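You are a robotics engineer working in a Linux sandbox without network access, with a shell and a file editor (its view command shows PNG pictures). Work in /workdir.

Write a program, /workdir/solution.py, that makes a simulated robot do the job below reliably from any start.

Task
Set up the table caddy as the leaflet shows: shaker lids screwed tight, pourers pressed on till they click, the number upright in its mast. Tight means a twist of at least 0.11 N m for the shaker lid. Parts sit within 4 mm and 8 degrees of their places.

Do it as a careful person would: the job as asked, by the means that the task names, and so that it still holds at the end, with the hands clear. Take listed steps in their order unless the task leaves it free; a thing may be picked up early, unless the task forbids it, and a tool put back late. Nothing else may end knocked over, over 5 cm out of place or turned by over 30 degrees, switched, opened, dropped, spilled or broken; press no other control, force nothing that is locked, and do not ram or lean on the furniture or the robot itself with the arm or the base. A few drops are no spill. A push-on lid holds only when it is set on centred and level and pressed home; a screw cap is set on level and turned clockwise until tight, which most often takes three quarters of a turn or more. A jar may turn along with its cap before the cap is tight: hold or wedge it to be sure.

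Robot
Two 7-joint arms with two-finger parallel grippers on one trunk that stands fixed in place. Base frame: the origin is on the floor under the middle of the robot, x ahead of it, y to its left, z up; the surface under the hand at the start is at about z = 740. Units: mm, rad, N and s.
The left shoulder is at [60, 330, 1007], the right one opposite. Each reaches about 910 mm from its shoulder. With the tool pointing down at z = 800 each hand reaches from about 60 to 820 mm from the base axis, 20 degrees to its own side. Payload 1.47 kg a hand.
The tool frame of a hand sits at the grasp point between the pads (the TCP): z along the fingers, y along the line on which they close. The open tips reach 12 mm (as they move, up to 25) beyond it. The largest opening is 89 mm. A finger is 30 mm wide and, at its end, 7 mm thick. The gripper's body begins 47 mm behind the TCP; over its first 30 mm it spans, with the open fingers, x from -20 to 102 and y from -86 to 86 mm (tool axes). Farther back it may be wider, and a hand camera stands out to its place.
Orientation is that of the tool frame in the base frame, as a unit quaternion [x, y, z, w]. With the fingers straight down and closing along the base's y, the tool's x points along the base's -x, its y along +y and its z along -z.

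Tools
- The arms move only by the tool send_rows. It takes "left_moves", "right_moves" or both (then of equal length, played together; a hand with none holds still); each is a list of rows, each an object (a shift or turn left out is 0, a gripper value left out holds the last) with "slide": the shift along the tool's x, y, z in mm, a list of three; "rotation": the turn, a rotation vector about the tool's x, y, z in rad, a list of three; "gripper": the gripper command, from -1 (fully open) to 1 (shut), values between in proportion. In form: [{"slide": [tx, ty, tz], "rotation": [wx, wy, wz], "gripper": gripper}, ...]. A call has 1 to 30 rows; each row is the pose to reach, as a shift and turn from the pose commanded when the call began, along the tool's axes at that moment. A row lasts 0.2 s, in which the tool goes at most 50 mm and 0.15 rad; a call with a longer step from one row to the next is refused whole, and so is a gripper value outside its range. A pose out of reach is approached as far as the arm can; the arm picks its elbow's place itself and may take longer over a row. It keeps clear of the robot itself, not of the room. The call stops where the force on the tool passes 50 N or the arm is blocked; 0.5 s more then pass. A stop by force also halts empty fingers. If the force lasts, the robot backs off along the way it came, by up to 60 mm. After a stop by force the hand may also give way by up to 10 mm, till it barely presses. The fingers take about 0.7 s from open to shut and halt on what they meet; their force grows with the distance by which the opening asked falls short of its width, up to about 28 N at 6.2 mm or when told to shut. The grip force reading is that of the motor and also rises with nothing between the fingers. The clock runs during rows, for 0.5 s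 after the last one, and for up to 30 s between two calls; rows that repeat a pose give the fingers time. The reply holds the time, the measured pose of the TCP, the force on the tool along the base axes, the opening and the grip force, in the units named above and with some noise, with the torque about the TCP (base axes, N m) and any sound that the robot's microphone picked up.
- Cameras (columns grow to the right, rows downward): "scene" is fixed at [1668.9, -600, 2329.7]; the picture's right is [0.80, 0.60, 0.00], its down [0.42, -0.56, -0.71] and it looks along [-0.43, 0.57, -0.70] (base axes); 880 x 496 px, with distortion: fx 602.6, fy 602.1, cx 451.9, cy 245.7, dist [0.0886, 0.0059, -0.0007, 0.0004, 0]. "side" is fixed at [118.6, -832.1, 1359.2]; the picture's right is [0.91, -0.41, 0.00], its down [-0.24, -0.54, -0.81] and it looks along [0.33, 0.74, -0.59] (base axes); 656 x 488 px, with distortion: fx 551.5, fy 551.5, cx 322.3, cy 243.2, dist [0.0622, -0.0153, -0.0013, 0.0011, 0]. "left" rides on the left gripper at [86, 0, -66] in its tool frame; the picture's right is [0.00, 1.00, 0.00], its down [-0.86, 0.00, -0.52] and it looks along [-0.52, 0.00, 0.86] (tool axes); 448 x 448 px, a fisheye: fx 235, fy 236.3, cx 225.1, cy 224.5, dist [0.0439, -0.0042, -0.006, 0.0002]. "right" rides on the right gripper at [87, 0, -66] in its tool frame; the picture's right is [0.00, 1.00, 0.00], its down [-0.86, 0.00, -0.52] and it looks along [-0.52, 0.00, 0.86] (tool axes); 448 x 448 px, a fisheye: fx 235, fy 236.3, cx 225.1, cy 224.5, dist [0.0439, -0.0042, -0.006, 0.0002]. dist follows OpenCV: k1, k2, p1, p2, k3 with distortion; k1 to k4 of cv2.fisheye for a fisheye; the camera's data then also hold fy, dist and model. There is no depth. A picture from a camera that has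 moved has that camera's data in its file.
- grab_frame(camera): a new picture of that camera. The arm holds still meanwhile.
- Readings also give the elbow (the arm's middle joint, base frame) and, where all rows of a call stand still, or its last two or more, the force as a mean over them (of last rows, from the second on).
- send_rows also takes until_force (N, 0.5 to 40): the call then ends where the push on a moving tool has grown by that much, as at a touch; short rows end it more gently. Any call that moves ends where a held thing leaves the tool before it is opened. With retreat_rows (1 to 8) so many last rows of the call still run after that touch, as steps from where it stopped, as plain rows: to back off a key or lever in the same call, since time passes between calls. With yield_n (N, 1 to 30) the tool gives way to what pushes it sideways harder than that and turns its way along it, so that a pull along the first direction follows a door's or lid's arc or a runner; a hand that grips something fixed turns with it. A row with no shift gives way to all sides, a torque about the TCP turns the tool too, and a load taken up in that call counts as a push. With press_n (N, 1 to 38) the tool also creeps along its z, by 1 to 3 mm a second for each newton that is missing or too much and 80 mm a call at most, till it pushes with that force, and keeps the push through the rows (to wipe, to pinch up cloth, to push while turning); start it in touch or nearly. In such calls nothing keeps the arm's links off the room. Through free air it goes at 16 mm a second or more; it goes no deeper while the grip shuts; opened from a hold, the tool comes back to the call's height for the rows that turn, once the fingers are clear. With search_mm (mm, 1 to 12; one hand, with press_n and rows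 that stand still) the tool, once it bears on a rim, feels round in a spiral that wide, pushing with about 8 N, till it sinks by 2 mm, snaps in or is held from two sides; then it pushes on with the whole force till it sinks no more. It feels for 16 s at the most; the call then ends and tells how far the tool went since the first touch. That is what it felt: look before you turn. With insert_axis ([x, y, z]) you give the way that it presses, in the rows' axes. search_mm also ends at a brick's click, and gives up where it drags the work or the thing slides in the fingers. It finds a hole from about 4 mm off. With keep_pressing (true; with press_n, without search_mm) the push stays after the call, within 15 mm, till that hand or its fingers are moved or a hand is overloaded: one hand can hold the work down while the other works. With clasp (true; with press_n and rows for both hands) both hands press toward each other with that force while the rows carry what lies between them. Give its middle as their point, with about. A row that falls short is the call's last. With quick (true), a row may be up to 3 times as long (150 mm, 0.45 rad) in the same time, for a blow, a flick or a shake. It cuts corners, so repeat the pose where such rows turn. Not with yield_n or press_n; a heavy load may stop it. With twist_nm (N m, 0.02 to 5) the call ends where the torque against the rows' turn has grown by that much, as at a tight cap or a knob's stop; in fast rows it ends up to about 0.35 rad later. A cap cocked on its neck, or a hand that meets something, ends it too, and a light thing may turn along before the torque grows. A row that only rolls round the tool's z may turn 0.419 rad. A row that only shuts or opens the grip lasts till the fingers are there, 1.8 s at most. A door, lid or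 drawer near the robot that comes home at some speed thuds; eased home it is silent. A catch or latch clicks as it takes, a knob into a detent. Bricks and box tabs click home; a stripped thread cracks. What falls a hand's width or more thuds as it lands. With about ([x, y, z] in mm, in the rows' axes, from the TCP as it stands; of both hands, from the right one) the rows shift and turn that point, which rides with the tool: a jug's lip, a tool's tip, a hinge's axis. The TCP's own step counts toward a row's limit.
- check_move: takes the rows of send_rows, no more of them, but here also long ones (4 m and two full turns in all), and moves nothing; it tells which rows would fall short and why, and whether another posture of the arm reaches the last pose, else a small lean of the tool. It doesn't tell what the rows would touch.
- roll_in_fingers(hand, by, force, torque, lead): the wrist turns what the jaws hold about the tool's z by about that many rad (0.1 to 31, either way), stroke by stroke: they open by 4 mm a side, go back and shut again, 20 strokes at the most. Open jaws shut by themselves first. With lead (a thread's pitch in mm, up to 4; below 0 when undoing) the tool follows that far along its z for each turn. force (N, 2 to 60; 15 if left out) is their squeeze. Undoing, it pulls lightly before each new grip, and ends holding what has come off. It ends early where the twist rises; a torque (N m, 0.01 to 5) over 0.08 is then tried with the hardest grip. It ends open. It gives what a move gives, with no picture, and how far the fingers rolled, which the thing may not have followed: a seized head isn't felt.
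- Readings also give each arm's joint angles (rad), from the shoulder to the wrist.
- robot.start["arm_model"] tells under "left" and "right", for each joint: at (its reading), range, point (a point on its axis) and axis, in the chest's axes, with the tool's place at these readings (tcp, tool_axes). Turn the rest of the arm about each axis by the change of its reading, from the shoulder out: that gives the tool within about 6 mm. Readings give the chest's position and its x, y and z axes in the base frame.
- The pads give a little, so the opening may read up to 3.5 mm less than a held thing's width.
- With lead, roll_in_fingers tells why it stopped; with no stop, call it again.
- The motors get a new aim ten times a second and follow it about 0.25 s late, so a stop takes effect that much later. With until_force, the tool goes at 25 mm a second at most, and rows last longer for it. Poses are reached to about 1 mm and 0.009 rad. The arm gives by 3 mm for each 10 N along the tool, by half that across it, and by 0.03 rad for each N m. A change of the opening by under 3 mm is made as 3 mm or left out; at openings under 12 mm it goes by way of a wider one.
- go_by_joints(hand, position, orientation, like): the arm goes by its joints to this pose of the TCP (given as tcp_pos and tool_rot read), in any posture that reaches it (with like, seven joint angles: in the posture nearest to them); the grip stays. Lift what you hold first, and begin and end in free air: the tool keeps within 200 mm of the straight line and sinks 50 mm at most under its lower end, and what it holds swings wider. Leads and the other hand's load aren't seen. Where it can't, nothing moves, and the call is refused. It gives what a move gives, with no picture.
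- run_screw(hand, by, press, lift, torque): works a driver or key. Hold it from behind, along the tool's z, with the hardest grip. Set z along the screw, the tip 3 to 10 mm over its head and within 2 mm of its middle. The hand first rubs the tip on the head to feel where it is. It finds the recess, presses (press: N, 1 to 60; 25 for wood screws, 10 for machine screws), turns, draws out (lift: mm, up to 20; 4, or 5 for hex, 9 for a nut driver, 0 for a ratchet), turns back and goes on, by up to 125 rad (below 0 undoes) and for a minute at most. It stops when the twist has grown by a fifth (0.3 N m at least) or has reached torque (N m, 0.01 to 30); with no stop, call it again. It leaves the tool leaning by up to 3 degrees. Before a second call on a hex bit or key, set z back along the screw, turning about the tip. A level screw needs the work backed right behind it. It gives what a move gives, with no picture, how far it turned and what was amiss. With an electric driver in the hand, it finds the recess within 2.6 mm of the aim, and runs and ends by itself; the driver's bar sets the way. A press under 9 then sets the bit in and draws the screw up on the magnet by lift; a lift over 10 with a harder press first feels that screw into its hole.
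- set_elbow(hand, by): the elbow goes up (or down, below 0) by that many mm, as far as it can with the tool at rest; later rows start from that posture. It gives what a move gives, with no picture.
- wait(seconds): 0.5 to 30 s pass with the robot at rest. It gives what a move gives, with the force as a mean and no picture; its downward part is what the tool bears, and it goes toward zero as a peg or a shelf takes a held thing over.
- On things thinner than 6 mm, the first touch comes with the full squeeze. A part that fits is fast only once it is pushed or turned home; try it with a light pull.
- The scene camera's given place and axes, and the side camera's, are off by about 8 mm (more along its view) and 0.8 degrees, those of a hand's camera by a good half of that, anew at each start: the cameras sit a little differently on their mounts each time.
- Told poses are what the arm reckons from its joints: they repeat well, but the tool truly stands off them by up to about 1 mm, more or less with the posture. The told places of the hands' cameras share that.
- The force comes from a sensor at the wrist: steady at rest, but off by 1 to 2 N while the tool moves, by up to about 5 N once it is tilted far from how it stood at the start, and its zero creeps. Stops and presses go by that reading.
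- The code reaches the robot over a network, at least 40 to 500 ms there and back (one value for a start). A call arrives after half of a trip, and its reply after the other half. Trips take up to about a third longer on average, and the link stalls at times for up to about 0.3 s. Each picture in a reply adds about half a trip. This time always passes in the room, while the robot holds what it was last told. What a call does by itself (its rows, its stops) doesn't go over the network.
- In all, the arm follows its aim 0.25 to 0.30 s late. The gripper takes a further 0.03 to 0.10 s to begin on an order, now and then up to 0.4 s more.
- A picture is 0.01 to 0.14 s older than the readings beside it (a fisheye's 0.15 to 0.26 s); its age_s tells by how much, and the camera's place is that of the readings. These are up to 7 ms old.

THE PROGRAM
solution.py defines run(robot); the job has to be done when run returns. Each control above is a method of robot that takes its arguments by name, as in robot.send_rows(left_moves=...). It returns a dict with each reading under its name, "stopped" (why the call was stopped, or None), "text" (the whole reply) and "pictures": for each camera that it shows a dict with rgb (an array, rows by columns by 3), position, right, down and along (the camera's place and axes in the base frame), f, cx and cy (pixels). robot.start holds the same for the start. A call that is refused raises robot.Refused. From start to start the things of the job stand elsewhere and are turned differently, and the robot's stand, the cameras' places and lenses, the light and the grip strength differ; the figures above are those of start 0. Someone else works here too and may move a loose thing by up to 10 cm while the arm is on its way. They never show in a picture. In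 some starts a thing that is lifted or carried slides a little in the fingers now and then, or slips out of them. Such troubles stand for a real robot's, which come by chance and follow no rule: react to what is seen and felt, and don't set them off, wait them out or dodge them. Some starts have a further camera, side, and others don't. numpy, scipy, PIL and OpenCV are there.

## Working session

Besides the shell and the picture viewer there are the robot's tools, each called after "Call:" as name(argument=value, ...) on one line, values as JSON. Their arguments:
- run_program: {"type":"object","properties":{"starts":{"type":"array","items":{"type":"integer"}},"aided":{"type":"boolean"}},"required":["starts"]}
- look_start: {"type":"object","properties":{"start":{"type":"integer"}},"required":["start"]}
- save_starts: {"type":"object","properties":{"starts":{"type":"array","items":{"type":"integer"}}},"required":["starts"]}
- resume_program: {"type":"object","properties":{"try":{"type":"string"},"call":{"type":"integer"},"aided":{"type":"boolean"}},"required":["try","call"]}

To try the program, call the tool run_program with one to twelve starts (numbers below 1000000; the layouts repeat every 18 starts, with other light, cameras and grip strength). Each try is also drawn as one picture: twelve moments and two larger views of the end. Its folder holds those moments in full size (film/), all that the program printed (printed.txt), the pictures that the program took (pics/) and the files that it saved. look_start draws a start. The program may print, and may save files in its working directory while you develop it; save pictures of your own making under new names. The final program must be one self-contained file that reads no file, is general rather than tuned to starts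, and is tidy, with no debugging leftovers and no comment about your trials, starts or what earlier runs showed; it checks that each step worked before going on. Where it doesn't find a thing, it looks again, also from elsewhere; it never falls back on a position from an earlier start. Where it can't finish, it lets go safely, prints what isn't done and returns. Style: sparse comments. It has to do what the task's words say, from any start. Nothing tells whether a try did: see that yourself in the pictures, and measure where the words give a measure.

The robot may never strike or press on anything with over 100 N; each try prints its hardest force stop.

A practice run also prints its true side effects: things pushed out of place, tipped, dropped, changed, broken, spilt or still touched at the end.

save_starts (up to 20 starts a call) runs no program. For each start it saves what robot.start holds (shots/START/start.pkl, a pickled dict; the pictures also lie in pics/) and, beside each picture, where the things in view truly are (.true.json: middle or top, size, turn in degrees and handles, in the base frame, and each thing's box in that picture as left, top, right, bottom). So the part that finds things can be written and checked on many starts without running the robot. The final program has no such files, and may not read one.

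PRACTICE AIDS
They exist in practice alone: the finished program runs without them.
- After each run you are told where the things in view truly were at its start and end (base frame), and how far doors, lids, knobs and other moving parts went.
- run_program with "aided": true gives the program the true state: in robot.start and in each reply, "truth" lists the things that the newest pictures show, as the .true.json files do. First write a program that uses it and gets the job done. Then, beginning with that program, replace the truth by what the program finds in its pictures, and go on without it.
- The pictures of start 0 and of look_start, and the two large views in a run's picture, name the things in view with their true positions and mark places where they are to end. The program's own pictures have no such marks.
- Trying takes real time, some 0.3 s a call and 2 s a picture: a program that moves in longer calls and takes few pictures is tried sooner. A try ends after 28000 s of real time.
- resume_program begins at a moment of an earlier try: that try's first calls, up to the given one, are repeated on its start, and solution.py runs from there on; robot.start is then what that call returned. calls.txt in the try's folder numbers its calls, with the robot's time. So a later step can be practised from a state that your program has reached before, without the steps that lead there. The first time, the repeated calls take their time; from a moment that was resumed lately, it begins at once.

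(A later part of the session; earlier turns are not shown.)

Call:
run_program(starts=[9,10,29,12,13,14,15,16,17], aided=true)

```text
start 9: the program ran to its end; ended at 48 s after 26 calls; force stops 0; side effects: none; picture: runs/020_start9/film.png
truly, at the start (base frame, mm): table caddy middle [672.0, -42.0, 756.0], turned -91.0 degrees; cheese shaker middle [481.0, 7.0, 777.0], turned 160.0 degrees; chili shaker middle [585.0, 366.0, 777.0], turned 129.0 degrees; herb shaker middle [715.0, 173.0, 777.0], turned -41.0 degrees; oil cruet middle [793.0, 273.0, 793.0], turned 173.0 degrees; vinegar cruet middle [592.0, 150.0, 793.0], turned 120.0 degrees; number mast middle [638.0, -214.0, 815.0], turned -88.0 degrees; table number card middle [642.0, -299.0, 776.0], turned -88.0 degrees; shaker lid middle [512.0, -441.0, 749.0], turned 38.0 degrees; shaker lid middle [620.0, -447.0, 749.0], turned -30.0 degrees; shaker lid middle [810.0, -284.0, 749.0], turned 9.0 degrees; pourer middle [541.0, -158.0, 755.0], turned 162.0 degrees; pourer middle [547.0, -239.0, 755.0], turned 55.0 degrees; number holder middle [640.0, -259.0, 751.0], turned -88.0 degrees
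truly, at the end (base frame, mm): table caddy middle [672.0, -42.0, 756.0], turned -91.0 degrees; cheese shaker middle [481.0, 7.0, 777.0], turned 160.0 degrees; chili shaker middle [585.0, 366.0, 777.0], turned 129.0 degrees; herb shaker middle [715.0, 173.0, 777.0], turned -41.0 degrees; oil cruet middle [793.0, 273.0, 793.0], turned 173.0 degrees; vinegar cruet middle [592.0, 150.0, 793.0], turned 120.0 degrees; number mast middle [638.0, -214.0, 815.0], turned -88.0 degrees; table number card middle [642.0, -299.0, 776.0], turned -88.0 degrees; shaker lid middle [512.0, -441.0, 749.0], turned 38.0 degrees; shaker lid middle [620.0, -447.0, 749.0], turned -30.0 degrees; shaker lid middle [810.0, -284.0, 749.0], turned 9.0 degrees; pourer middle [541.0, -158.0, 755.0], turned 162.0 degrees; pourer middle [547.0, -239.0, 755.0], turned 55.0 degrees; portion collar middle [540.0, 480.0, 746.0], turned -90.0 degrees; portion collar middle [540.0, 545.0, 746.0], turned -90.0 degrees; guide bush middle [550.0, 620.0, 747.0], turned -90.0 degrees

start 10: the program ran to its end; ended at 43 s after 26 calls; force stops 0; side effects: none; picture: runs/020_start10/film.png
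truly, at the start (base frame, mm): table caddy middle [513.0, -77.0, 756.0], turned -157.0 degrees; cheese shaker middle [473.0, 332.0, 777.0], turned -149.0 degrees; chili shaker middle [523.0, 191.0, 777.0], turned 154.0 degrees; herb shaker middle [636.0, 86.0, 777.0], turned 25.0 degrees; oil cruet middle [514.0, 109.0, 793.0], turned -145.0 degrees; vinegar cruet middle [445.0, 207.0, 793.0], turned -121.0 degrees; number mast middle [683.0, -138.0, 815.0], turned -92.0 degrees; table number card middle [680.0, -223.0, 776.0], turned -92.0 degrees; shaker lid middle [548.0, -379.0, 749.0], turned 23.0 degrees; shaker lid middle [472.0, -324.0, 749.0], turned -179.0 degrees; shaker lid middle [591.0, -281.0, 749.0], turned 152.0 degrees; pourer middle [499.0, -231.0, 755.0], turned -21.0 degrees; pourer middle [385.0, -238.0, 755.0], turned -159.0 degrees
truly, at the end (base frame, mm): table caddy middle [513.0, -77.0, 756.0], turned -157.0 degrees; cheese shaker middle [473.0, 332.0, 777.0], turned -149.0 degrees; chili shaker middle [523.0, 191.0, 777.0], turned 154.0 degrees; herb shaker middle [636.0, 86.0, 777.0], turned 25.0 degrees; oil cruet middle [514.0, 109.0, 793.0], turned -145.0 degrees; vinegar cruet middle [445.0, 207.0, 793.0], turned -121.0 degrees; number mast middle [683.0, -138.0, 815.0], turned -92.0 degrees; table number card middle [680.0, -223.0, 776.0], turned -92.0 degrees; shaker lid middle [548.0, -379.0, 749.0], turned 23.0 degrees; shaker lid middle [472.0, -324.0, 749.0], turned -179.0 degrees; shaker lid middle [591.0, -281.0, 749.0], turned 152.0 degrees; pourer middle [499.0, -231.0, 755.0], turned -21.0 degrees; pourer middle [385.0, -238.0, 755.0], turned -159.0 degrees; portion collar middle [490.0, 480.0, 746.0], turned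 -90.0 degrees; portion collar middle [490.0, 545.0, 746.0], turned -90.0 degrees; pump knob middle [590.0, 435.0, 751.0], turned -90.0 degrees

start 29: the program ran to its end; ended at 47 s after 26 calls; force stops 0; side effects: none; picture: runs/020_start29/film.png
truly, at the start (base frame, mm): table caddy middle [691.0, -72.0, 756.0], turned 91.0 degrees; cheese shaker middle [683.0, 161.0, 777.0], turned -29.0 degrees; chili shaker middle [598.0, 321.0, 777.0], turned -148.0 degrees; herb shaker middle [732.0, 285.0, 777.0], turned 131.0 degrees; oil cruet middle [513.0, 173.0, 793.0], turned 89.0 degrees; vinegar cruet middle [520.0, 30.0, 793.0], turned -72.0 degrees; number mast middle [704.0, -237.0, 815.0], turned -98.0 degrees; table number card middle [692.0, -321.0, 776.0], turned -98.0 degrees; shaker lid middle [743.0, -418.0, 749.0], turned 73.0 degrees; shaker lid middle [849.0, -204.0, 749.0], turned 140.0 degrees; shaker lid middle [572.0, -270.0, 749.0], turned 29.0 degrees; pourer middle [537.0, -151.0, 755.0], turned 42.0 degrees; pourer middle [547.0, -85.0, 755.0], turned 143.0 degrees; number holder middle [697.0, -282.0, 751.0], turned -98.0 degrees; portion collar middle [590.0, 480.0, 746.0], turned -90.0 degrees; pump knob middle [690.0, 435.0, 751.0], turned -90.0 degrees
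truly, at the end (base frame, mm): table caddy middle [691.0, -72.0, 756.0], turned 91.0 degrees; cheese shaker middle [683.0, 161.0, 777.0], turned -29.0 degrees; chili shaker middle [598.0, 321.0, 777.0], turned -148.0 degrees; herb shaker middle [732.0, 285.0, 777.0], turned 131.0 degrees; oil cruet middle [513.0, 173.0, 793.0], turned 89.0 degrees; vinegar cruet middle [520.0, 30.0, 793.0], turned -72.0 degrees; number mast middle [704.0, -237.0, 815.0], turned -98.0 degrees; table number card middle [692.0, -321.0, 776.0], turned -98.0 degrees; shaker lid middle [743.0, -418.0, 749.0], turned 73.0 degrees; shaker lid middle [849.0, -204.0, 749.0], turned 140.0 degrees; shaker lid middle [572.0, -270.0, 749.0], turned 29.0 degrees; pourer middle [537.0, -151.0, 755.0], turned 42.0 degrees; pourer middle [547.0, -85.0, 755.0], turned 143.0 degrees; portion collar middle [590.0, 480.0, 746.0], turned -90.0 degrees; portion collar middle [590.0, 545.0, 746.0], turned -90.0 degrees

start 12: the program ran to its end; ended at 44 s after 26 calls; force stops 0; side effects: none; picture: runs/020_start12/film.png
truly, at the start (base frame, mm): table caddy middle [581.0, -135.0, 756.0], turned -84.0 degrees; cheese shaker middle [505.0, 233.0, 777.0], turned 123.0 degrees; chili shaker middle [607.0, 62.0, 777.0], turned 62.0 degrees; herb shaker middle [418.0, -51.0, 777.0], turned 113.0 degrees; oil cruet middle [526.0, 82.0, 793.0], turned 47.0 degrees; vinegar cruet middle [433.0, 54.0, 793.0], turned -69.0 degrees; number mast middle [539.0, -298.0, 815.0], turned -94.0 degrees; table number card middle [534.0, -383.0, 776.0], turned -94.0 degrees; shaker lid middle [420.0, -286.0, 749.0], turned 84.0 degrees; shaker lid middle [481.0, -526.0, 749.0], turned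 39.0 degrees; shaker lid middle [378.0, -364.0, 749.0], turned -144.0 degrees; pourer middle [638.0, -512.0, 755.0], turned 126.0 degrees; pourer middle [405.0, -187.0, 755.0], turned 39.0 degrees; number holder middle [536.0, -343.0, 751.0], turned -94.0 degrees; caddy leaflet middle [788.0, -87.0, 873.0], turned -88.0 degrees
truly, at the end (base frame, mm): table caddy middle [581.0, -135.0, 756.0], turned -84.0 degrees; cheese shaker middle [505.0, 233.0, 777.0], turned 123.0 degrees; chili shaker middle [607.0, 62.0, 777.0], turned 62.0 degrees; herb shaker middle [418.0, -51.0, 777.0], turned 113.0 degrees; oil cruet middle [526.0, 82.0, 793.0], turned 47.0 degrees; vinegar cruet middle [433.0, 54.0, 793.0], turned -69.0 degrees; number mast middle [539.0, -298.0, 815.0], turned -94.0 degrees; table number card middle [534.0, -383.0, 776.0], turned -94.0 degrees; shaker lid middle [420.0, -286.0, 749.0], turned 84.0 degrees; shaker lid middle [481.0, -526.0, 749.0], turned 39.0 degrees; shaker lid middle [378.0, -364.0, 749.0], turned -144.0 degrees; pourer middle [638.0, -512.0, 755.0], turned 126.0 degrees; pourer middle [405.0, -187.0, 755.0], turned 39.0 degrees; portion collar middle [440.0, 445.0, 746.0], turned -90.0 degrees; portion collar middle [440.0, 380.0, 746.0], turned -90.0 degrees; guide bush middle [450.0, 520.0, 747.0], turned -90.0 degrees

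start 13: the program ran to its end; ended at 52 s after 26 calls; force stops 0; side effects: none; picture: runs/020_start13/film.png
truly, at the start (base frame, mm): table caddy middle [669.0, 117.0, 756.0], turned 92.0 degrees; cheese shaker middle [487.0, 231.0, 777.0], turned 74.0 degrees; chili shaker middle [595.0, 327.0, 777.0], turned -149.0 degrees; herb shaker middle [509.0, 52.0, 777.0], turned -123.0 degrees; oil cruet middle [803.0, 291.0, 793.0], turned -161.0 degrees; vinegar cruet middle [727.0, 329.0, 793.0], turned -54.0 degrees; number mast middle [625.0, -135.0, 815.0], turned -56.0 degrees; table number card middle [672.0, -206.0, 776.0], turned -56.0 degrees; shaker lid middle [825.0, -296.0, 749.0], turned -157.0 degrees; shaker lid middle [520.0, -185.0, 749.0], turned 0.0 degrees; shaker lid middle [571.0, -335.0, 749.0], turned 105.0 degrees; pourer middle [522.0, -52.0, 755.0], turned -34.0 degrees; pourer middle [769.0, -394.0, 755.0], turned 86.0 degrees; number holder middle [650.0, -173.0, 751.0], turned -56.0 degrees
truly, at the end (base frame, mm): table caddy middle [669.0, 117.0, 756.0], turned 92.0 degrees; cheese shaker middle [487.0, 231.0, 777.0], turned 74.0 degrees; chili shaker middle [595.0, 327.0, 777.0], turned -149.0 degrees; herb shaker middle [509.0, 52.0, 777.0], turned -123.0 degrees; oil cruet middle [803.0, 291.0, 793.0], turned -161.0 degrees; vinegar cruet middle [727.0, 329.0, 793.0], turned -54.0 degrees; number mast middle [625.0, -135.0, 815.0], turned -56.0 degrees; table number card middle [672.0, -206.0, 776.0], turned -56.0 degrees; shaker lid middle [825.0, -296.0, 749.0], turned -157.0 degrees; shaker lid middle [520.0, -185.0, 749.0], turned 0.0 degrees; shaker lid middle [571.0, -335.0, 749.0],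 turned 105.0 degrees; pourer middle [522.0, -52.0, 755.0], turned -34.0 degrees; pourer middle [769.0, -394.0, 755.0], turned 86.0 degrees; portion collar middle [540.0, 480.0, 746.0], turned -90.0 degrees; portion collar middle [540.0, 545.0, 746.0], turned -90.0 degrees; guide bush middle [550.0, 620.0, 747.0], turned -90.0 degrees

start 14: the program ran to its end; ended at 43 s after 26 calls; force stops 0; side effects: none; picture: runs/020_start14/film.png
truly, at the start (base frame, mm): table caddy middle [660.0, -37.0, 756.0], turned -81.0 degrees; cheese shaker middle [648.0, 138.0, 777.0], turned 61.0 degrees; chili shaker middle [504.0, 98.0, 777.0], turned -36.0 degrees; herb shaker middle [696.0, 262.0, 777.0], turned -124.0 degrees; oil cruet middle [589.0, 268.0, 793.0], turned -13.0 degrees; vinegar cruet middle [725.0, 161.0, 793.0], turned -11.0 degrees; number mast middle [667.0, -216.0, 815.0], turned -99.0 degrees; table number card middle [654.0, -300.0, 776.0], turned -99.0 degrees; shaker lid middle [515.0, 12.0, 749.0], turned 80.0 degrees; shaker lid middle [567.0, -222.0, 749.0], turned -95.0 degrees; shaker lid middle [497.0, -184.0, 749.0], turned -5.0 degrees; pourer middle [497.0, -111.0, 755.0], turned 86.0 degrees; pourer middle [640.0, -411.0, 755.0], turned 26.0 degrees
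truly, at the end (base frame, mm): table caddy middle [660.0, -37.0, 756.0], turned -81.0 degrees; cheese shaker middle [648.0, 138.0, 777.0], turned 61.0 degrees; chili shaker middle [504.0, 98.0, 777.0], turned -36.0 degrees; herb shaker middle [696.0, 262.0, 777.0], turned -124.0 degrees; oil cruet middle [589.0, 268.0, 793.0], turned -13.0 degrees; vinegar cruet middle [725.0, 161.0, 793.0], turned -11.0 degrees; number mast middle [667.0, -216.0, 815.0], turned -99.0 degrees; table number card middle [654.0, -300.0, 776.0], turned -99.0 degrees; shaker lid middle [515.0, 12.0, 749.0], turned 80.0 degrees; shaker lid middle [567.0, -222.0, 749.0], turned -95.0 degrees; shaker lid middle [497.0, -184.0, 749.0], turned -5.0 degrees; pourer middle [497.0, -111.0, 755.0], turned 86.0 degrees; pourer middle [640.0, -411.0, 755.0], turned 26.0 degrees; portion collar middle [540.0, 480.0, 746.0], turned -90.0 degrees; portion collar middle [540.0, 545.0, 746.0], turned -90.0 degrees; guide bush middle [550.0, 620.0, 747.0], turned -90.0 degrees

start 15: the program ran to its end; ended at 55 s after 26 calls; force stops 0; side effects: none; picture: runs/020_start15/film.png
truly, at the start (base frame, mm): table caddy middle [455.0, -55.0, 756.0], turned -94.0 degrees; cheese shaker middle [445.0, 192.0, 777.0], turned -73.0 degrees; chili shaker middle [328.0, 71.0, 777.0], turned 16.0 degrees; herb shaker middle [492.0, 275.0, 777.0], turned -109.0 degrees; oil cruet middle [486.0, 102.0, 793.0], turned -147.0 degrees; vinegar cruet middle [343.0, 215.0, 793.0], turned -17.0 degrees; number mast middle [516.0, -218.0, 815.0], turned -89.0 degrees; table number card middle [517.0, -303.0, 776.0], turned -89.0 degrees; shaker lid middle [401.0, -390.0, 749.0],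 turned 31.0 degrees; shaker lid middle [302.0, -307.0, 749.0], turned -113.0 degrees; shaker lid middle [304.0, -43.0, 749.0], turned 73.0 degrees; pourer middle [606.0, -287.0, 755.0], turned -69.0 degrees; pourer middle [373.0, -198.0, 755.0], turned -4.0 degrees; number holder middle [517.0, -263.0, 751.0], turned -89.0 degrees; caddy leaflet middle [666.0, 65.0, 873.0], turned -92.0 degrees; pump knob middle [440.0, 435.0, 751.0], turned -90.0 degrees
truly, at the end (base frame, mm): table caddy middle [455.0, -55.0, 756.0], turned -94.0 degrees; cheese shaker middle [445.0, 192.0, 777.0], turned -73.0 degrees; chili shaker middle [328.0, 71.0, 777.0], turned 16.0 degrees; herb shaker middle [492.0, 275.0, 777.0], turned -109.0 degrees; oil cruet middle [486.0, 102.0, 793.0], turned -147.0 degrees; vinegar cruet middle [343.0, 215.0, 793.0], turned -17.0 degrees; number mast middle [516.0, -218.0, 815.0], turned -89.0 degrees; table number card middle [517.0, -303.0, 776.0], turned -89.0 degrees; shaker lid middle [401.0, -390.0, 749.0], turned 31.0 degrees; shaker lid middle [302.0, -307.0, 749.0], turned -113.0 degrees; shaker lid middle [304.0, -43.0, 749.0], turned 73.0 degrees; pourer middle [606.0, -287.0, 755.0], turned -69.0 degrees; pourer middle [373.0, -198.0, 755.0], turned -4.0 degrees; portion collar middle [340.0, 480.0, 746.0], turned -90.0 degrees; pump knob middle [440.0, 435.0, 751.0], turned -90.0 degrees; portion collar middle [340.0, 545.0, 746.0], turned -90.0 degrees

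start 16: the program ran to its end; ended at 46 s after 26 calls; force stops 0; side effects: none; picture: runs/020_start16/film.png
truly, at the start (base frame, mm): table caddy middle [525.0, -142.0, 756.0], turned -92.0 degrees; cheese shaker middle [432.0, 80.0, 777.0], turned -168.0 degrees; chili shaker middle [379.0, -81.0, 777.0], turned 109.0 degrees; herb shaker middle [455.0, 227.0, 777.0], turned 50.0 degrees; oil cruet middle [592.0, 167.0, 793.0], turned -15.0 degrees; vinegar cruet middle [643.0, -149.0, 793.0], turned -96.0 degrees; number mast middle [567.0, -349.0, 815.0], turned -96.0 degrees; table number card middle [558.0, -434.0, 776.0], turned -96.0 degrees; shaker lid middle [390.0, -518.0, 749.0], turned -91.0 degrees; shaker lid middle [373.0, -221.0, 749.0], turned 50.0 degrees; shaker lid middle [545.0, -557.0, 749.0], turned -152.0 degrees; pourer middle [710.0, -511.0, 755.0], turned 90.0 degrees; pourer middle [653.0, -300.0, 755.0], turned 86.0 degrees; pump knob middle [540.0, 335.0, 751.0], turned -90.0 degrees; portion collar middle [440.0, 380.0, 746.0], turned -90.0 degrees; number holder middle [562.0, -394.0, 751.0], turned -96.0 degrees
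truly, at the end (base frame, mm): table caddy middle [525.0, -142.0, 756.0], turned -92.0 degrees; cheese shaker middle [432.0, 80.0, 777.0], turned -168.0 degrees; chili shaker middle [379.0, -81.0, 777.0], turned 109.0 degrees; herb shaker middle [455.0, 227.0, 777.0], turned 50.0 degrees; oil cruet middle [592.0, 167.0, 793.0], turned -15.0 degrees; vinegar cruet middle [643.0, -149.0, 793.0], turned -96.0 degrees; number mast middle [567.0, -349.0, 815.0], turned -96.0 degrees; table number card middle [558.0, -434.0, 776.0], turned -96.0 degrees; shaker lid middle [390.0, -518.0, 749.0], turned -91.0 degrees; shaker lid middle [373.0, -221.0, 749.0], turned 50.0 degrees; shaker lid middle [545.0, -557.0, 749.0], turned -152.0 degrees; pourer middle [710.0, -511.0, 755.0], turned 90.0 degrees; pourer middle [653.0, -300.0, 755.0], turned 86.0 degrees; portion collar middle [440.0, 445.0, 746.0], turned -90.0 degrees; portion collar middle [440.0, 380.0, 746.0], turned -90.0 degrees; guide bush middle [450.0, 520.0, 747.0], turned -90.0 degrees

start 17: the program ran to its end; ended at 49 s after 26 calls; force stops 0; side effects: none; picture: runs/020_start17/film.png
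truly, at the start (base frame, mm): table caddy middle [651.0, -31.0, 756.0], turned -97.0 degrees; cheese shaker middle [547.0, 135.0, 777.0], turned -6.0 degrees; chili shaker middle [497.0, 210.0, 777.0], turned 177.0 degrees; herb shaker middle [467.0, 104.0, 777.0], turned -14.0 degrees; oil cruet middle [633.0, 167.0, 793.0], turned 150.0 degrees; vinegar cruet middle [727.0, 251.0, 793.0], turned 134.0 degrees; number mast middle [709.0, -274.0, 815.0], turned -90.0 degrees; table number card middle [708.0, -359.0, 776.0], turned -90.0 degrees; shaker lid middle [552.0, -273.0, 749.0], turned 34.0 degrees; shaker lid middle [598.0, -188.0, 749.0], turned -107.0 degrees; shaker lid middle [439.0, 28.0, 749.0], turned -64.0 degrees; pourer middle [625.0, -433.0, 755.0], turned 94.0 degrees; pourer middle [516.0, -58.0, 755.0], turned 149.0 degrees; portion collar middle [540.0, 430.0, 746.0], turned -90.0 degrees; pump knob middle [640.0, 385.0, 751.0], turned -90.0 degrees
truly, at the end (base frame, mm): table caddy middle [651.0, -31.0, 756.0], turned -97.0 degrees; cheese shaker middle [547.0, 135.0, 777.0], turned -6.0 degrees; chili shaker middle [497.0, 210.0, 777.0], turned 177.0 degrees; herb shaker middle [467.0, 104.0, 777.0], turned -14.0 degrees; oil cruet middle [633.0, 167.0, 793.0], turned 150.0 degrees; vinegar cruet middle [727.0, 251.0, 793.0], turned 134.0 degrees; number mast middle [709.0, -274.0, 815.0], turned -90.0 degrees; table number card middle [708.0, -359.0, 776.0], turned -90.0 degrees; shaker lid middle [552.0, -273.0, 749.0], turned 34.0 degrees; shaker lid middle [598.0, -188.0, 749.0], turned -107.0 degrees; shaker lid middle [439.0, 28.0, 749.0], turned -64.0 degrees; pourer middle [625.0, -433.0, 755.0], turned 94.0 degrees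; pourer middle [516.0, -58.0, 755.0], turned 149.0 degrees; portion collar middle [540.0, 430.0, 746.0], turned -90.0 degrees; portion collar middle [540.0, 495.0, 746.0], turned -90.0 degrees; guide bush middle [550.0, 570.0, 747.0], turned -90.0 degrees
```

```bash
cd /workdir && ls && ls dev src runs && cat src/10_base.py && cat dev/survey.py && cat dev/cam.py && cat dev/ba.py
```

```text
dev
lm.py
mont.py
pics
runs
shots
solution.py
src
start0
tool_truth.py
v
dev:
ba.py
cam.py
crops.py
e1.py
e10.py
e11.py
e2.py
e3.py
e4.py
e5.py
e6.py
e7.py
e8.py
e9.py
m1.py
m2.py
plot_layouts.py
survey.py
xlib.py

runs:
002_start2
003_start0
004_start0
005_start0
006_start0
007_start0
008_start0
009_start0
010_start0
011_start0
012_start0
013_start0
014_start0
015_start0
016_start0
017_start0
018_start11
019_start0
019_start1
019_start2
019_start3
019_start4
019_start5
019_start6
019_start7
019_start8
020_start10
020_start12
020_start13
020_start14
020_start15
020_start16
020_start17
020_start29
020_start9

src:
10_base.py
"""Sets up the table caddy: shakers, lids, cruets, pourers, mast and number card.

Lengths are in mm, angles in rad.  A tool pose is (x, y, z, yaw, lean): yaw is the way in which the
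hand camera stands out, lean tips the fingers toward that side, and the jaws always close level.
"""
from dataclasses import dataclass, field, replace

import cv2
import numpy as np
from scipy import ndimage
from scipy.optimize import least_squares
from scipy.spatial.transform import Rotation

PI = np.pi
DEG = PI / 180
TABLE = 740.0
OPEN = 88.8
UP = np.array([0.0, 0.0, 1.0])


class Trouble(Exception):
    """A step did not work out and may be tried again."""


def wrap(angle, period=2 * PI):
    return (angle + period / 2) % period - period / 2


def heading(yaw):
    return np.stack([np.cos(yaw), np.sin(yaw), np.zeros_like(yaw)], -1)


def axes(yaw, lean=0.0):
    """Tool axes as columns; works on arrays too."""
    yaw, lean = np.broadcast_arrays(np.asarray(yaw, float), np.asarray(lean, float))
    ahead, c, s = heading(yaw), np.cos(lean)[..., None], np.sin(lean)[..., None]
    return np.stack([c * ahead + s * UP, heading(yaw - PI / 2), s * ahead - c * UP], -1)


def spin(yaw):
    return np.stack([heading(yaw), heading(yaw + PI / 2), UP], -1)


def raised(pose, by):
    return np.asarray(pose, float) + [0, 0, by, 0, 0]
import pickle
VIEWS=[(400,260,1030,0,10),(590,250,1040,0,25),(560,40,1040,-30,20),(440,80,1010,-110,0),(470,190,1030,70,0),(420,170,1000,125,0)]
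def run(robot):
    r=robot.start; log=[]; truth={}
    def go(h,p,yaw,lean):
        nonlocal r
        p0=np.array(r[h+'_tcp_pos']); R0=Rotation.from_quat(r[h+'_tool_rot']).as_matrix()
        y0,l0,_=Rotation.from_matrix(R0@np.diag([1.,-1,-1])).as_euler('ZYX'); l0=-l0
        s=1 if h=='left' else -1; az=np.arctan2(p0[1]-330*s,p0[0]-60); rho=s*r[h+'_joint angles'][6]
        y0=az+rho+wrap(y0-az-rho)
        a=np.r_[p0,y0,l0]; b=np.r_[p,yaw,lean]; n=int(max(np.linalg.norm(b[:3]-a[:3])/45,np.linalg.norm(b[3:]-a[3:])/.14))+1
        P=[a+(b-a)*(i+1)/n for i in range(n)]+[b]
        while P:
            p0=np.array(r[h+'_tcp_pos']); R0=Rotation.from_quat(r[h+'_tool_rot']).as_matrix()
            rows=[dict(slide=list(R0.T@(q[:3]-p0)),rotation=list(Rotation.from_matrix(R0.T@axes(q[3],q[4])).as_rotvec())) for q in P[:20]]; P=P[20:]
            r=robot.send_rows(**{h+'_moves':rows})
    def snap(h):
        g=robot.grab_frame(camera=h); log.append(dict(cam=h,tag='survey',pic=g['pictures'][h],state={k:v for k,v in r.items() if k not in('pictures','truth','text')},truth=g.get('truth')))
    for h in('left','right'): log.append(dict(cam=h,tag='start',pic=r['pictures'][h],state={k:v for k,v in r.items() if k not in('pictures','truth','text')},truth=r.get('truth')))
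    go('right',[330,-420,1050],(-100 if r['right_joint angles'][6]>0 else 100)*DEG,0)
    go('left',[520,0,1060],0,10*DEG); snap('left')
    xc=[t for t in log[-1]['truth'] if t['name']=='table caddy'][0]['centre'][0]; x0=np.clip(xc,430,640)
    for h,s in(('left',1),('right',-1)):
        o=0 if s>0 else 80
        for x,y,z,yaw,lean in [(-40,60,1030,-30,15),(-40,130+o,1000,-100,10),(-30,250+o,1030,0,20),(-40,220+o,1000,80,10),(-80,280+o,1010,140,0)]:
            go(h,[x0+x,y*s,z],yaw*s*DEG,lean*DEG); snap(h)
        go(h,[330,420*s,1050],60*s*DEG,0)
    pickle.dump(log,open('log.pkl','wb'))
import numpy as np, cv2, pickle, glob
from scipy.spatial.transform import Rotation as Rot
from scipy.optimize import least_squares
np.set_printoptions(precision=2,suppress=True,linewidth=200)
def load(run): return pickle.load(open(glob.glob(f'/workdir/runs/{run}*')[0]+'/log.pkl','rb'))
class V:
    def __init__(s,pic,c=np.zeros(6)):
        s.pic=pic; s.rgb=pic['rgb']; A=np.array([pic['right'],pic['down'],pic['along']],float).T
        U,_,Vt=np.linalg.svd(A); s.R0=U@Vt; s.p0=np.array(pic['position'],float); s.k=np.array(pic['dist']); s.f=np.array([pic['f'],pic['fy']]); s.c=np.array([pic['cx'],pic['cy']]); s.set(c)
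    def set(s,c):
        s.p=s.p0+s.R0@c[:3]; s.R=s.R0@Rot.from_rotvec(np.array(c[3:6])/100).as_matrix(); return s
    def proj(s,P):
        q=(np.asarray(P,float)-s.p)@s.R; r=np.hypot(q[...,0],q[...,1])+1e-9; t=np.arctan2(r,q[...,2]); t2=t*t; k=s.k
        td=t*(1+t2*(k[0]+t2*(k[1]+t2*(k[2]+t2*k[3])))); td=np.where(t>1.35,3,td)
        return q[...,:2]*(td/r)[...,None]*s.f+s.c
    def ray(s,uv):
        m=(np.asarray(uv,float)-s.c)/s.f; td=np.hypot(m[...,0],m[...,1])+1e-9; t=td.copy(); k=s.k
        for _ in range(8):
            t2=t*t; t=td/(1+t2*(k[0]+t2*(k[1]+t2*(k[2]+t2*k[3]))))
        return np.concatenate([m*(np.sin(t)/td)[...,None],np.cos(t)[...,None]],-1)@s.R.T
    def hit(s,uv,z):
        d=s.ray(uv); return s.p+d*((z-s.p[2])/d[...,2])[...,None]
    def rect(s,o,ex,ey,n,m,img=None):
        j,i=np.meshgrid(np.arange(n),np.arange(m)); P=np.asarray(o,float)+j[...,None]*np.asarray(ex,float)+i[...,None]*np.asarray(ey,float)
        uv=s.proj(P).astype(np.float32)
        return cv2.remap(s.rgb if img is None else img,uv[...,0],uv[...,1],cv2.INTER_CUBIC)
def freemask():
    m=np.zeros((448,448),np.uint8); cv2.circle(m,(224,224),235,1,-1); m[350:]=0
    cv2.fillPoly(m,[np.array([[0,320],[70,300],[105,245],[150,245],[165,330],[165,448],[0,448]]),np.array([[448,320],[378,300],[343,245],[298,245],[283,330],[283,448],[448,448]])],0)
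    return m
from cam import *
import sys,time
def matches(vs,z=740,res=1.0,x0=200,y0=-550,n=500,m=900,half=20,srch=12):
    M=freemask(); ims=[]
    for v in vs:
        g=np.log(cv2.cvtColor(v.rgb,cv2.COLOR_RGB2GRAY).astype(np.float32)+8)
        r=v.rect([x0,y0,z],[res,0,0],[0,res,0],n,m,g); k=v.rect([x0,y0,z],[res,0,0],[0,res,0],n,m,M.astype(np.float32))>.9
        j,i=np.meshgrid(np.arange(n),np.arange(m)); d=np.hypot(x0+j*res-v.p[0],y0+i*res-v.p[1]); k&=d<1.2*(v.p[2]-z)
        r=cv2.GaussianBlur(r,(0,0),1.2)-cv2.GaussianBlur(r,(0,0),6)
        bad=cv2.dilate((abs(r)>.12).astype(np.uint8),np.ones((5,5)))>0
        ims.append((r,k,bad))
    out=[]
    for a in range(len(vs)):
        for b in range(a+1,len(vs)):
            for i in range(half+srch,m-half-srch,30):
                for j in range(half+srch,n-half-srch,30):
                    A=np.s_[i-half:i+half+1,j-half:j+half+1]; B=np.s_[i-half-srch:i+half+srch+1,j-half-srch:j+half+srch+1]
                    if not(ims[a][1][A].all() and ims[b][1][A].all()) or ims[a][2][A].any() or ims[b][2][A].any(): continue
                    c=cv2.matchTemplate(ims[b][0][B],ims[a][0][A],cv2.TM_CCOEFF_NORMED); _,mx,_,(u,w)=cv2.minMaxLoc(c)
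                    if mx<.7 or min(u,w)==0 or max(u,w)==2*srch: continue
                    du=u-srch+.5*(c[w,u-1]-c[w,u+1])/(c[w,u-1]-2*mx+c[w,u+1]); dw=w-srch+.5*(c[w-1,u]-c[w+1,u])/(c[w-1,u]-2*mx+c[w+1,u])
                    out.append((a,b,vs[a].proj([x0+j*res,y0+i*res,z]),vs[b].proj([x0+(j+du)*res,y0+(i+dw)*res,z]),mx))
    return out
def solve(vs,ms,c0,freez=True):
    a=np.array([m[0] for m in ms]);b=np.array([m[1] for m in ms]);ua=np.array([m[2] for m in ms]);ub=np.array([m[3] for m in ms])
    def res(c):
        Pa=np.zeros((len(a),3));Pb=Pa.copy()
        for i,v in enumerate(vs):
            v.set(c[:6]); Pa[a==i]=v.hit(ua[a==i],740+c[6]); Pb[b==i]=v.hit(ub[b==i],740+c[6])
        return np.r_[(Pa-Pb)[:,:2].ravel(),c[6]*(.01 if freez else 30)]
    r=least_squares(res,c0,loss='soft_l1',f_scale=.3); e=res(r.x)[:-1].reshape(-1,2)
    return r.x,e,a,b
if __name__=='__main__':
    L=load(sys.argv[1])
    for cam in('right','left'):
        idx=[i for i,e in enumerate(L) if e['cam']==cam and e['tag'] not in('finger','gripper','jarside')]
        vs=[V(L[i]['pic']) for i in idx]; c=np.zeros(7)
        for it in range(3):
            ms=matches(vs,srch=14 if it==0 else 4); c,e,a,b=solve(vs,ms,c,False); print(cam,len(ms),c,'rms',np.median(np.linalg.norm(e,axis=1)))
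        c2,e2,_,_=solve(vs,ms,c,True); print(' free z',c2,np.median(np.linalg.norm(e2,axis=1)))
        for i in range(len(vs)):
            ee=np.r_[e[a==i],-e[b==i]]
            if len(ee): print('   ',idx[i],len(ee),np.median(ee,0),ee.std(0))
```

```bash
cd /workdir && cat dev/xlib.py && cat lm.py && cat mont.py && cat dev/plot_layouts.py && cat tool_truth.py
```

```text
import numpy as np, pickle
from scipy.spatial.transform import Rotation as Rot
np.set_printoptions(precision=2,suppress=True,linewidth=200)
DOWN=np.diag([-1.,1,-1])
def Rz(a): return Rot.from_euler('z',a,degrees=True).as_matrix()
def Ry(a): return Rot.from_euler('y',a,degrees=True).as_matrix()
def Rx(a): return Rot.from_euler('x',a,degrees=True).as_matrix()
def gcmd(w): return float(np.clip(1-2*w/88.8,-1,1))
class X:
    def __init__(s,robot):
        s.robot=robot; s.r=robot.start; s.log=[]; s.truth=robot.start.get('truth'); s.cmd={h:s.pose(h) for h in('left','right')}
    def pose(s,h): return np.array(s.r[h+'_tcp_pos'],float), Rot.from_quat(s.r[h+'_tool_rot']).as_matrix()
    def show(s,h,tag=''):
        r=s.r
        extra={k:v for k,v in r.items() if not(k.startswith(('left_','right_','chest')) or k in('text','pictures','truth','clock','stopped') or k=='stops so far' or 'joints allow' in k or k.startswith('stopped in'))}
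        print(f"{tag:10s} t={r['clock']} {h[0]} p={r[h+'_tcp_pos']} F={r[h+'_ft_force']} T={r[h+'_wrist_torque']} w={r[h+'_grip_width']}",(r['stopped'] or '').split('):')[-1][:70],extra or '')
    def rows(s,h,rows,tag='',**kw):
        s.r=s.robot.send_rows(**{h+'_moves':rows},**kw); s.show(h,tag)
        p0,R0=s.cmd[h]
        if s.r['stopped'] or any(k in kw for k in('press_n','yield_n')) or 'about' in kw: s.cmd[h]=s.pose(h)
        else: s.cmd[h]=(p0+R0@np.array(rows[-1].get('slide',[0,0,0])),R0@Rot.from_rotvec(rows[-1].get('rotation',[0,0,0])).as_matrix())
        if np.linalg.norm(s.cmd[h][0]-s.pose(h)[0])>8: s.cmd[h]=s.pose(h)
        return s.r
    def go(s,h,p,R=None,g=None,step=40,hold=1,tag='go',**kw):
        p0,R0=s.cmd[h]
        if R is None: R=R0
        d=R0.T@(np.array(p,float)-p0); w=Rot.from_matrix(R0.T@R).as_rotvec()
        n=int(max(1,np.ceil(np.linalg.norm(d)/step),np.ceil(np.linalg.norm(w)/.13)))
        if n>28:
            s.go(h,p0+R0@d*27/n,R0@Rot.from_rotvec(w*27/n).as_matrix(),g,step,0,tag,**kw)
            return s.r if s.r['stopped'] else s.go(h,p,R,g,step,hold,tag,**kw)
        rows=[dict(slide=list(d*(i+1)/n),rotation=list(w*(i+1)/n)) for i in range(n)]
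        rows+=[dict(rows[-1]) for _ in range(hold)]
        if g is not None:
            for r in rows: r['gripper']=gcmd(g)
        return s.rows(h,rows,tag,**kw)
    def exact(s,h,p,R=None,**kw):
        R=s.cmd[h][1] if R is None else R
        s.go(h,p,R,**kw)
        for i in range(2):
            q,Q=s.pose(h)
            if np.linalg.norm(q-p)<.3 and Rot.from_matrix(Q.T@R).magnitude()<.004: break
            s.cmd[h]=(q,Q); s.go(h,p,R,tag='fix')
    def grip(s,h,w): return s.rows(h,[dict(gripper=gcmd(w))],'grip')
    def call(s,h,name,**kw):
        s.r=getattr(s.robot,name)(**kw); s.show(h,name); s.cmd[h]=s.pose(h); return s.r
    def snap(s,c,tag='',names=()):
        r=s.robot.grab_frame(camera=c); s.truth=r.get('truth',s.truth)
        s.log.append(dict(cam=c,tag=tag,pic=r['pictures'][c],state={k:v for k,v in s.r.items() if k not in('pictures','truth','text')},truth=r.get('truth')))
        for t in s.truth or []:
            if any(n in t['name'] for n in names) and 'leaflet' not in t['name'] and (t['name'] not in('shaker lid',) or t['centre'][2]>752 or 'ALL' in names): print('       ',t['name'],t['centre'],'yaw',t['yaw'],'tilt',t['tilt'],t['foot_top_z'])
        return r['pictures'][c]
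    def thing(s,name,near=None):
        c=[t for t in s.truth if t['name']==name]
        if near is not None: c.sort(key=lambda t:np.linalg.norm(np.array(t['centre'][:2])-np.array(near[:2])))
        return c[0]
    def save(s): pickle.dump(s.log,open('log.pkl','wb'))
def cad(t,u,v):
    return np.array(t['centre'][:2]+[0.])+Rz(t['yaw'])@np.array([u,v,0.])
def at(p,z): return np.array([p[0],p[1],z],float)

def O(yaw,lean=0): return Rz(yaw)@Ry(-lean)@np.diag([1.,-1,-1])
import sys,cv2,numpy as np,pickle
# lm.py run scale cols idx...
run,sc,cols=sys.argv[1],float(sys.argv[2]),int(sys.argv[3])
import glob
L=pickle.load(open(glob.glob(f'runs/{run}*')[0]+'/log.pkl','rb'))
idx=[]
for a in sys.argv[4:]:
    if a=='all': idx+=list(range(len(L)))
    elif '-' in a: idx+=list(range(int(a.split('-')[0]),min(len(L),int(a.split('-')[1])+1)))
    else: idx.append(int(a))
ims=[]
for i in idx:
    im=L[i]['pic']['rgb'][...,::-1]
    if im.shape[:2]==(448,448): im=im[::-1,::-1]
    im=cv2.resize(np.ascontiguousarray(im),None,fx=sc,fy=sc,interpolation=cv2.INTER_CUBIC if sc>1 else cv2.INTER_AREA)
    cv2.putText(im,f"{i} {L[i]['cam'][0]} {L[i]['tag']}",(4,14),0,.5,(0,255,255),1); ims.append(im)
H=max(i.shape[0] for i in ims);W=max(i.shape[1] for i in ims)
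ims=[cv2.copyMakeBorder(i,0,H-i.shape[0],0,W-i.shape[1],cv2.BORDER_CONSTANT) for i in ims]
while len(ims)%cols: ims.append(np.zeros_like(ims[0]))
cv2.imwrite('v/a.png',np.vstack([np.hstack(ims[i:i+cols]) for i in range(0,len(ims),cols)]))
import sys,cv2,numpy as np
# mont.py out scale cols files...
out,sc,cols=sys.argv[1],float(sys.argv[2]),int(sys.argv[3])
ims=[]
for f in sys.argv[4:]:
    im=cv2.imread(f)
    if im.shape[0]==448 and im.shape[1]==448: im=np.ascontiguousarray(im[::-1,::-1])
    im=cv2.resize(im,None,fx=sc,fy=sc,interpolation=cv2.INTER_CUBIC if sc>1 else cv2.INTER_AREA)
    cv2.putText(im,f.split('/')[-1],(4,14),0,.5,(0,255,255),1)
    ims.append(im)
H=max(i.shape[0] for i in ims);W=max(i.shape[1] for i in ims)
ims=[cv2.copyMakeBorder(i,0,H-i.shape[0],0,W-i.shape[1],cv2.BORDER_CONSTANT) for i in ims]
while len(ims)%cols: ims.append(np.zeros_like(ims[0]))
cv2.imwrite(out,np.vstack([np.hstack(ims[i:i+cols]) for i in range(0,len(ims),cols)]))
import json,glob,pickle,numpy as np,cv2
def things(s):
    seen={}
    for f in glob.glob(f'/workdir/shots/{s}/pics/*.true.json'):
        for t in json.load(open(f))['things']: seen[(t['name'],tuple(t['centre']))]=t
    return list(seen.values())
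if __name__=='__main__':
    S=.3; ims=[]
    for s in range(18):
        im=np.full((int(850*S),int(1150*S),3),255,np.uint8)
        f=lambda x,y:(int((500-y)*S),int((1050-x)*S))
        for sh in(330,-330): cv2.circle(im,f(60,sh),int(720*S),(200,200,200),1)
        for t in things(s):
            n=t['name'];c=t['centre'];z=t['size'];a=np.radians(t['yaw'])
            col={'che':(120,200,220),'chi':(0,0,255),'her':(0,160,0),'oil':(0,200,255),'vin':(60,0,100),'sha':(150,150,150),'pou':(0,0,0)}.get(n[:3],(200,100,0))
            if 'shaker' in n or 'cruet' in n: cv2.circle(im,f(*c[:2]),int(z[0]/2*S),col,-1)
            else:
                if n=='pourer': z=[42,30]
                P=[f(c[0]+u*z[0]/2*np.cos(a)-v*z[1]/2*np.sin(a),c[1]+u*z[0]/2*np.sin(a)+v*z[1]/2*np.cos(a)) for u,v in((1,1),(1,-1),(-1,-1),(-1,1))]
                cv2.polylines(im,[np.array(P)],True,col,1)
                if n in('table caddy','pourer'): 
                    d=(np.cos(a),np.sin(a)) if n=='pourer' else (-np.sin(a),np.cos(a)); cv2.line(im,f(*c[:2]),f(c[0]+50*d[0],c[1]+50*d[1]),col,1)
        cv2.putText(im,str(s),(5,15),0,.5,(0,0,0)); cv2.rectangle(im,(0,0),(im.shape[1]-1,im.shape[0]-1),(0,0,0)); ims.append(im)
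    cv2.imwrite('/workdir/v/layouts.png',np.vstack([np.hstack(ims[i:i+4]+[ims[0]*0]*(4-len(ims[i:i+4]))) for i in range(0,18,4)]))
import json,glob,pickle,sys
for s in (map(int,sys.argv[1:]) if len(sys.argv)>1 else range(18)):
    d=pickle.load(open(f'shots/{s}/start.pkl','rb'))
    print('== start',s,'L',d['left_tcp_pos'],d['left_tool_rot'],'R',d['right_tcp_pos'],d['right_tool_rot'],list(d['pictures']),d['chest position'], 'scene',d['pictures']['scene']['position'])
    seen={}
    for f in glob.glob(f'shots/{s}/pics/*.true.json'):
        for t in json.load(open(f))['things']:
            seen[(t['name'],tuple(t['centre']))]=t
    for k in sorted(seen):
        t=seen[k]; print('   %-18s'%t['name'],t['centre'],t['size'],t['yaw'],t['tilt'],t['foot_top_z'],{a:b for a,b in t.items() if a not in('name','centre','size','yaw','tilt','foot_top_z','box')})
```

```bash
cd /workdir && python3 lm.py 019_start3 0.9 4 2-12 && python3 tool_truth.py 3
```

```text
== start 3 L [386.3, 62.7, 1077.0] [0.0, 1.0, 0.0, 0.0] R [446.4, -296.1, 1039.4] [-0.001, 1.0, -0.001, -0.001] ['scene', 'right', 'left', 'side'] [0.0, -0.1, 1007.0] scene [1505.8 -576.1 1841.2]
   caddy leaflet      [688.0, 18.0, 873.0] [420.0, 193.0, 265.0] -91.0 0 [740.0, 1005.0] {}
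   cheese shaker      [489.0, 168.0, 777.0] [48.0, 48.0, 74.0] 15.0 0 [740.0, 814.0] {}
   chili shaker       [412.0, 196.0, 777.0] [48.0, 48.0, 74.0] -75.0 0 [740.0, 814.0] {}
   herb shaker        [283.0, 123.0, 777.0] [48.0, 48.0, 74.0] 125.0 0 [740.0, 814.0] {}
   number holder      [505.0, -265.0, 751.0] [160.0, 50.0, 22.0] -90.0 0 [740.0, 762.0] {}
   number mast        [505.0, -220.0, 815.0] [68.0, 12.0, 141.0] -90.0 0 [745.0, 886.0] {}
   oil cruet          [359.0, 62.0, 793.0] [42.0, 42.0, 107.0] 22.0 0 [740.0, 847.0] {}
   pourer             [269.0, -279.0, 755.0] [30.0, 30.0, 42.0] -43.0 90 [740.0, 770.0] {}
   pourer             [627.0, -269.0, 755.0] [30.0, 30.0, 42.0] 25.0 90 [740.0, 770.0] {}
   shaker lid         [328.0, -33.0, 749.0] [47.0, 47.0, 18.0] 146.0 0 [740.0, 758.0] {}
   shaker lid         [330.0, -439.0, 749.0] [47.0, 47.0, 18.0] -76.0 0 [740.0, 758.0] {}
   shaker lid         [376.0, -269.0, 749.0] [47.0, 47.0, 18.0] 50.0 0 [740.0, 758.0] {}
   table caddy        [498.0, -48.0, 756.0] [210.0, 140.0, 32.0] 88.0 0 [740.0, 772.0] {}
   table number card  [505.0, -305.0, 776.0] [60.0, 3.0, 62.0] -90.0 0 [745.0, 807.0] {}
   vinegar cruet      [310.0, 210.0, 793.0] [42.0, 42.0, 107.0] 14.0 0 [740.0, 847.0] {}
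```

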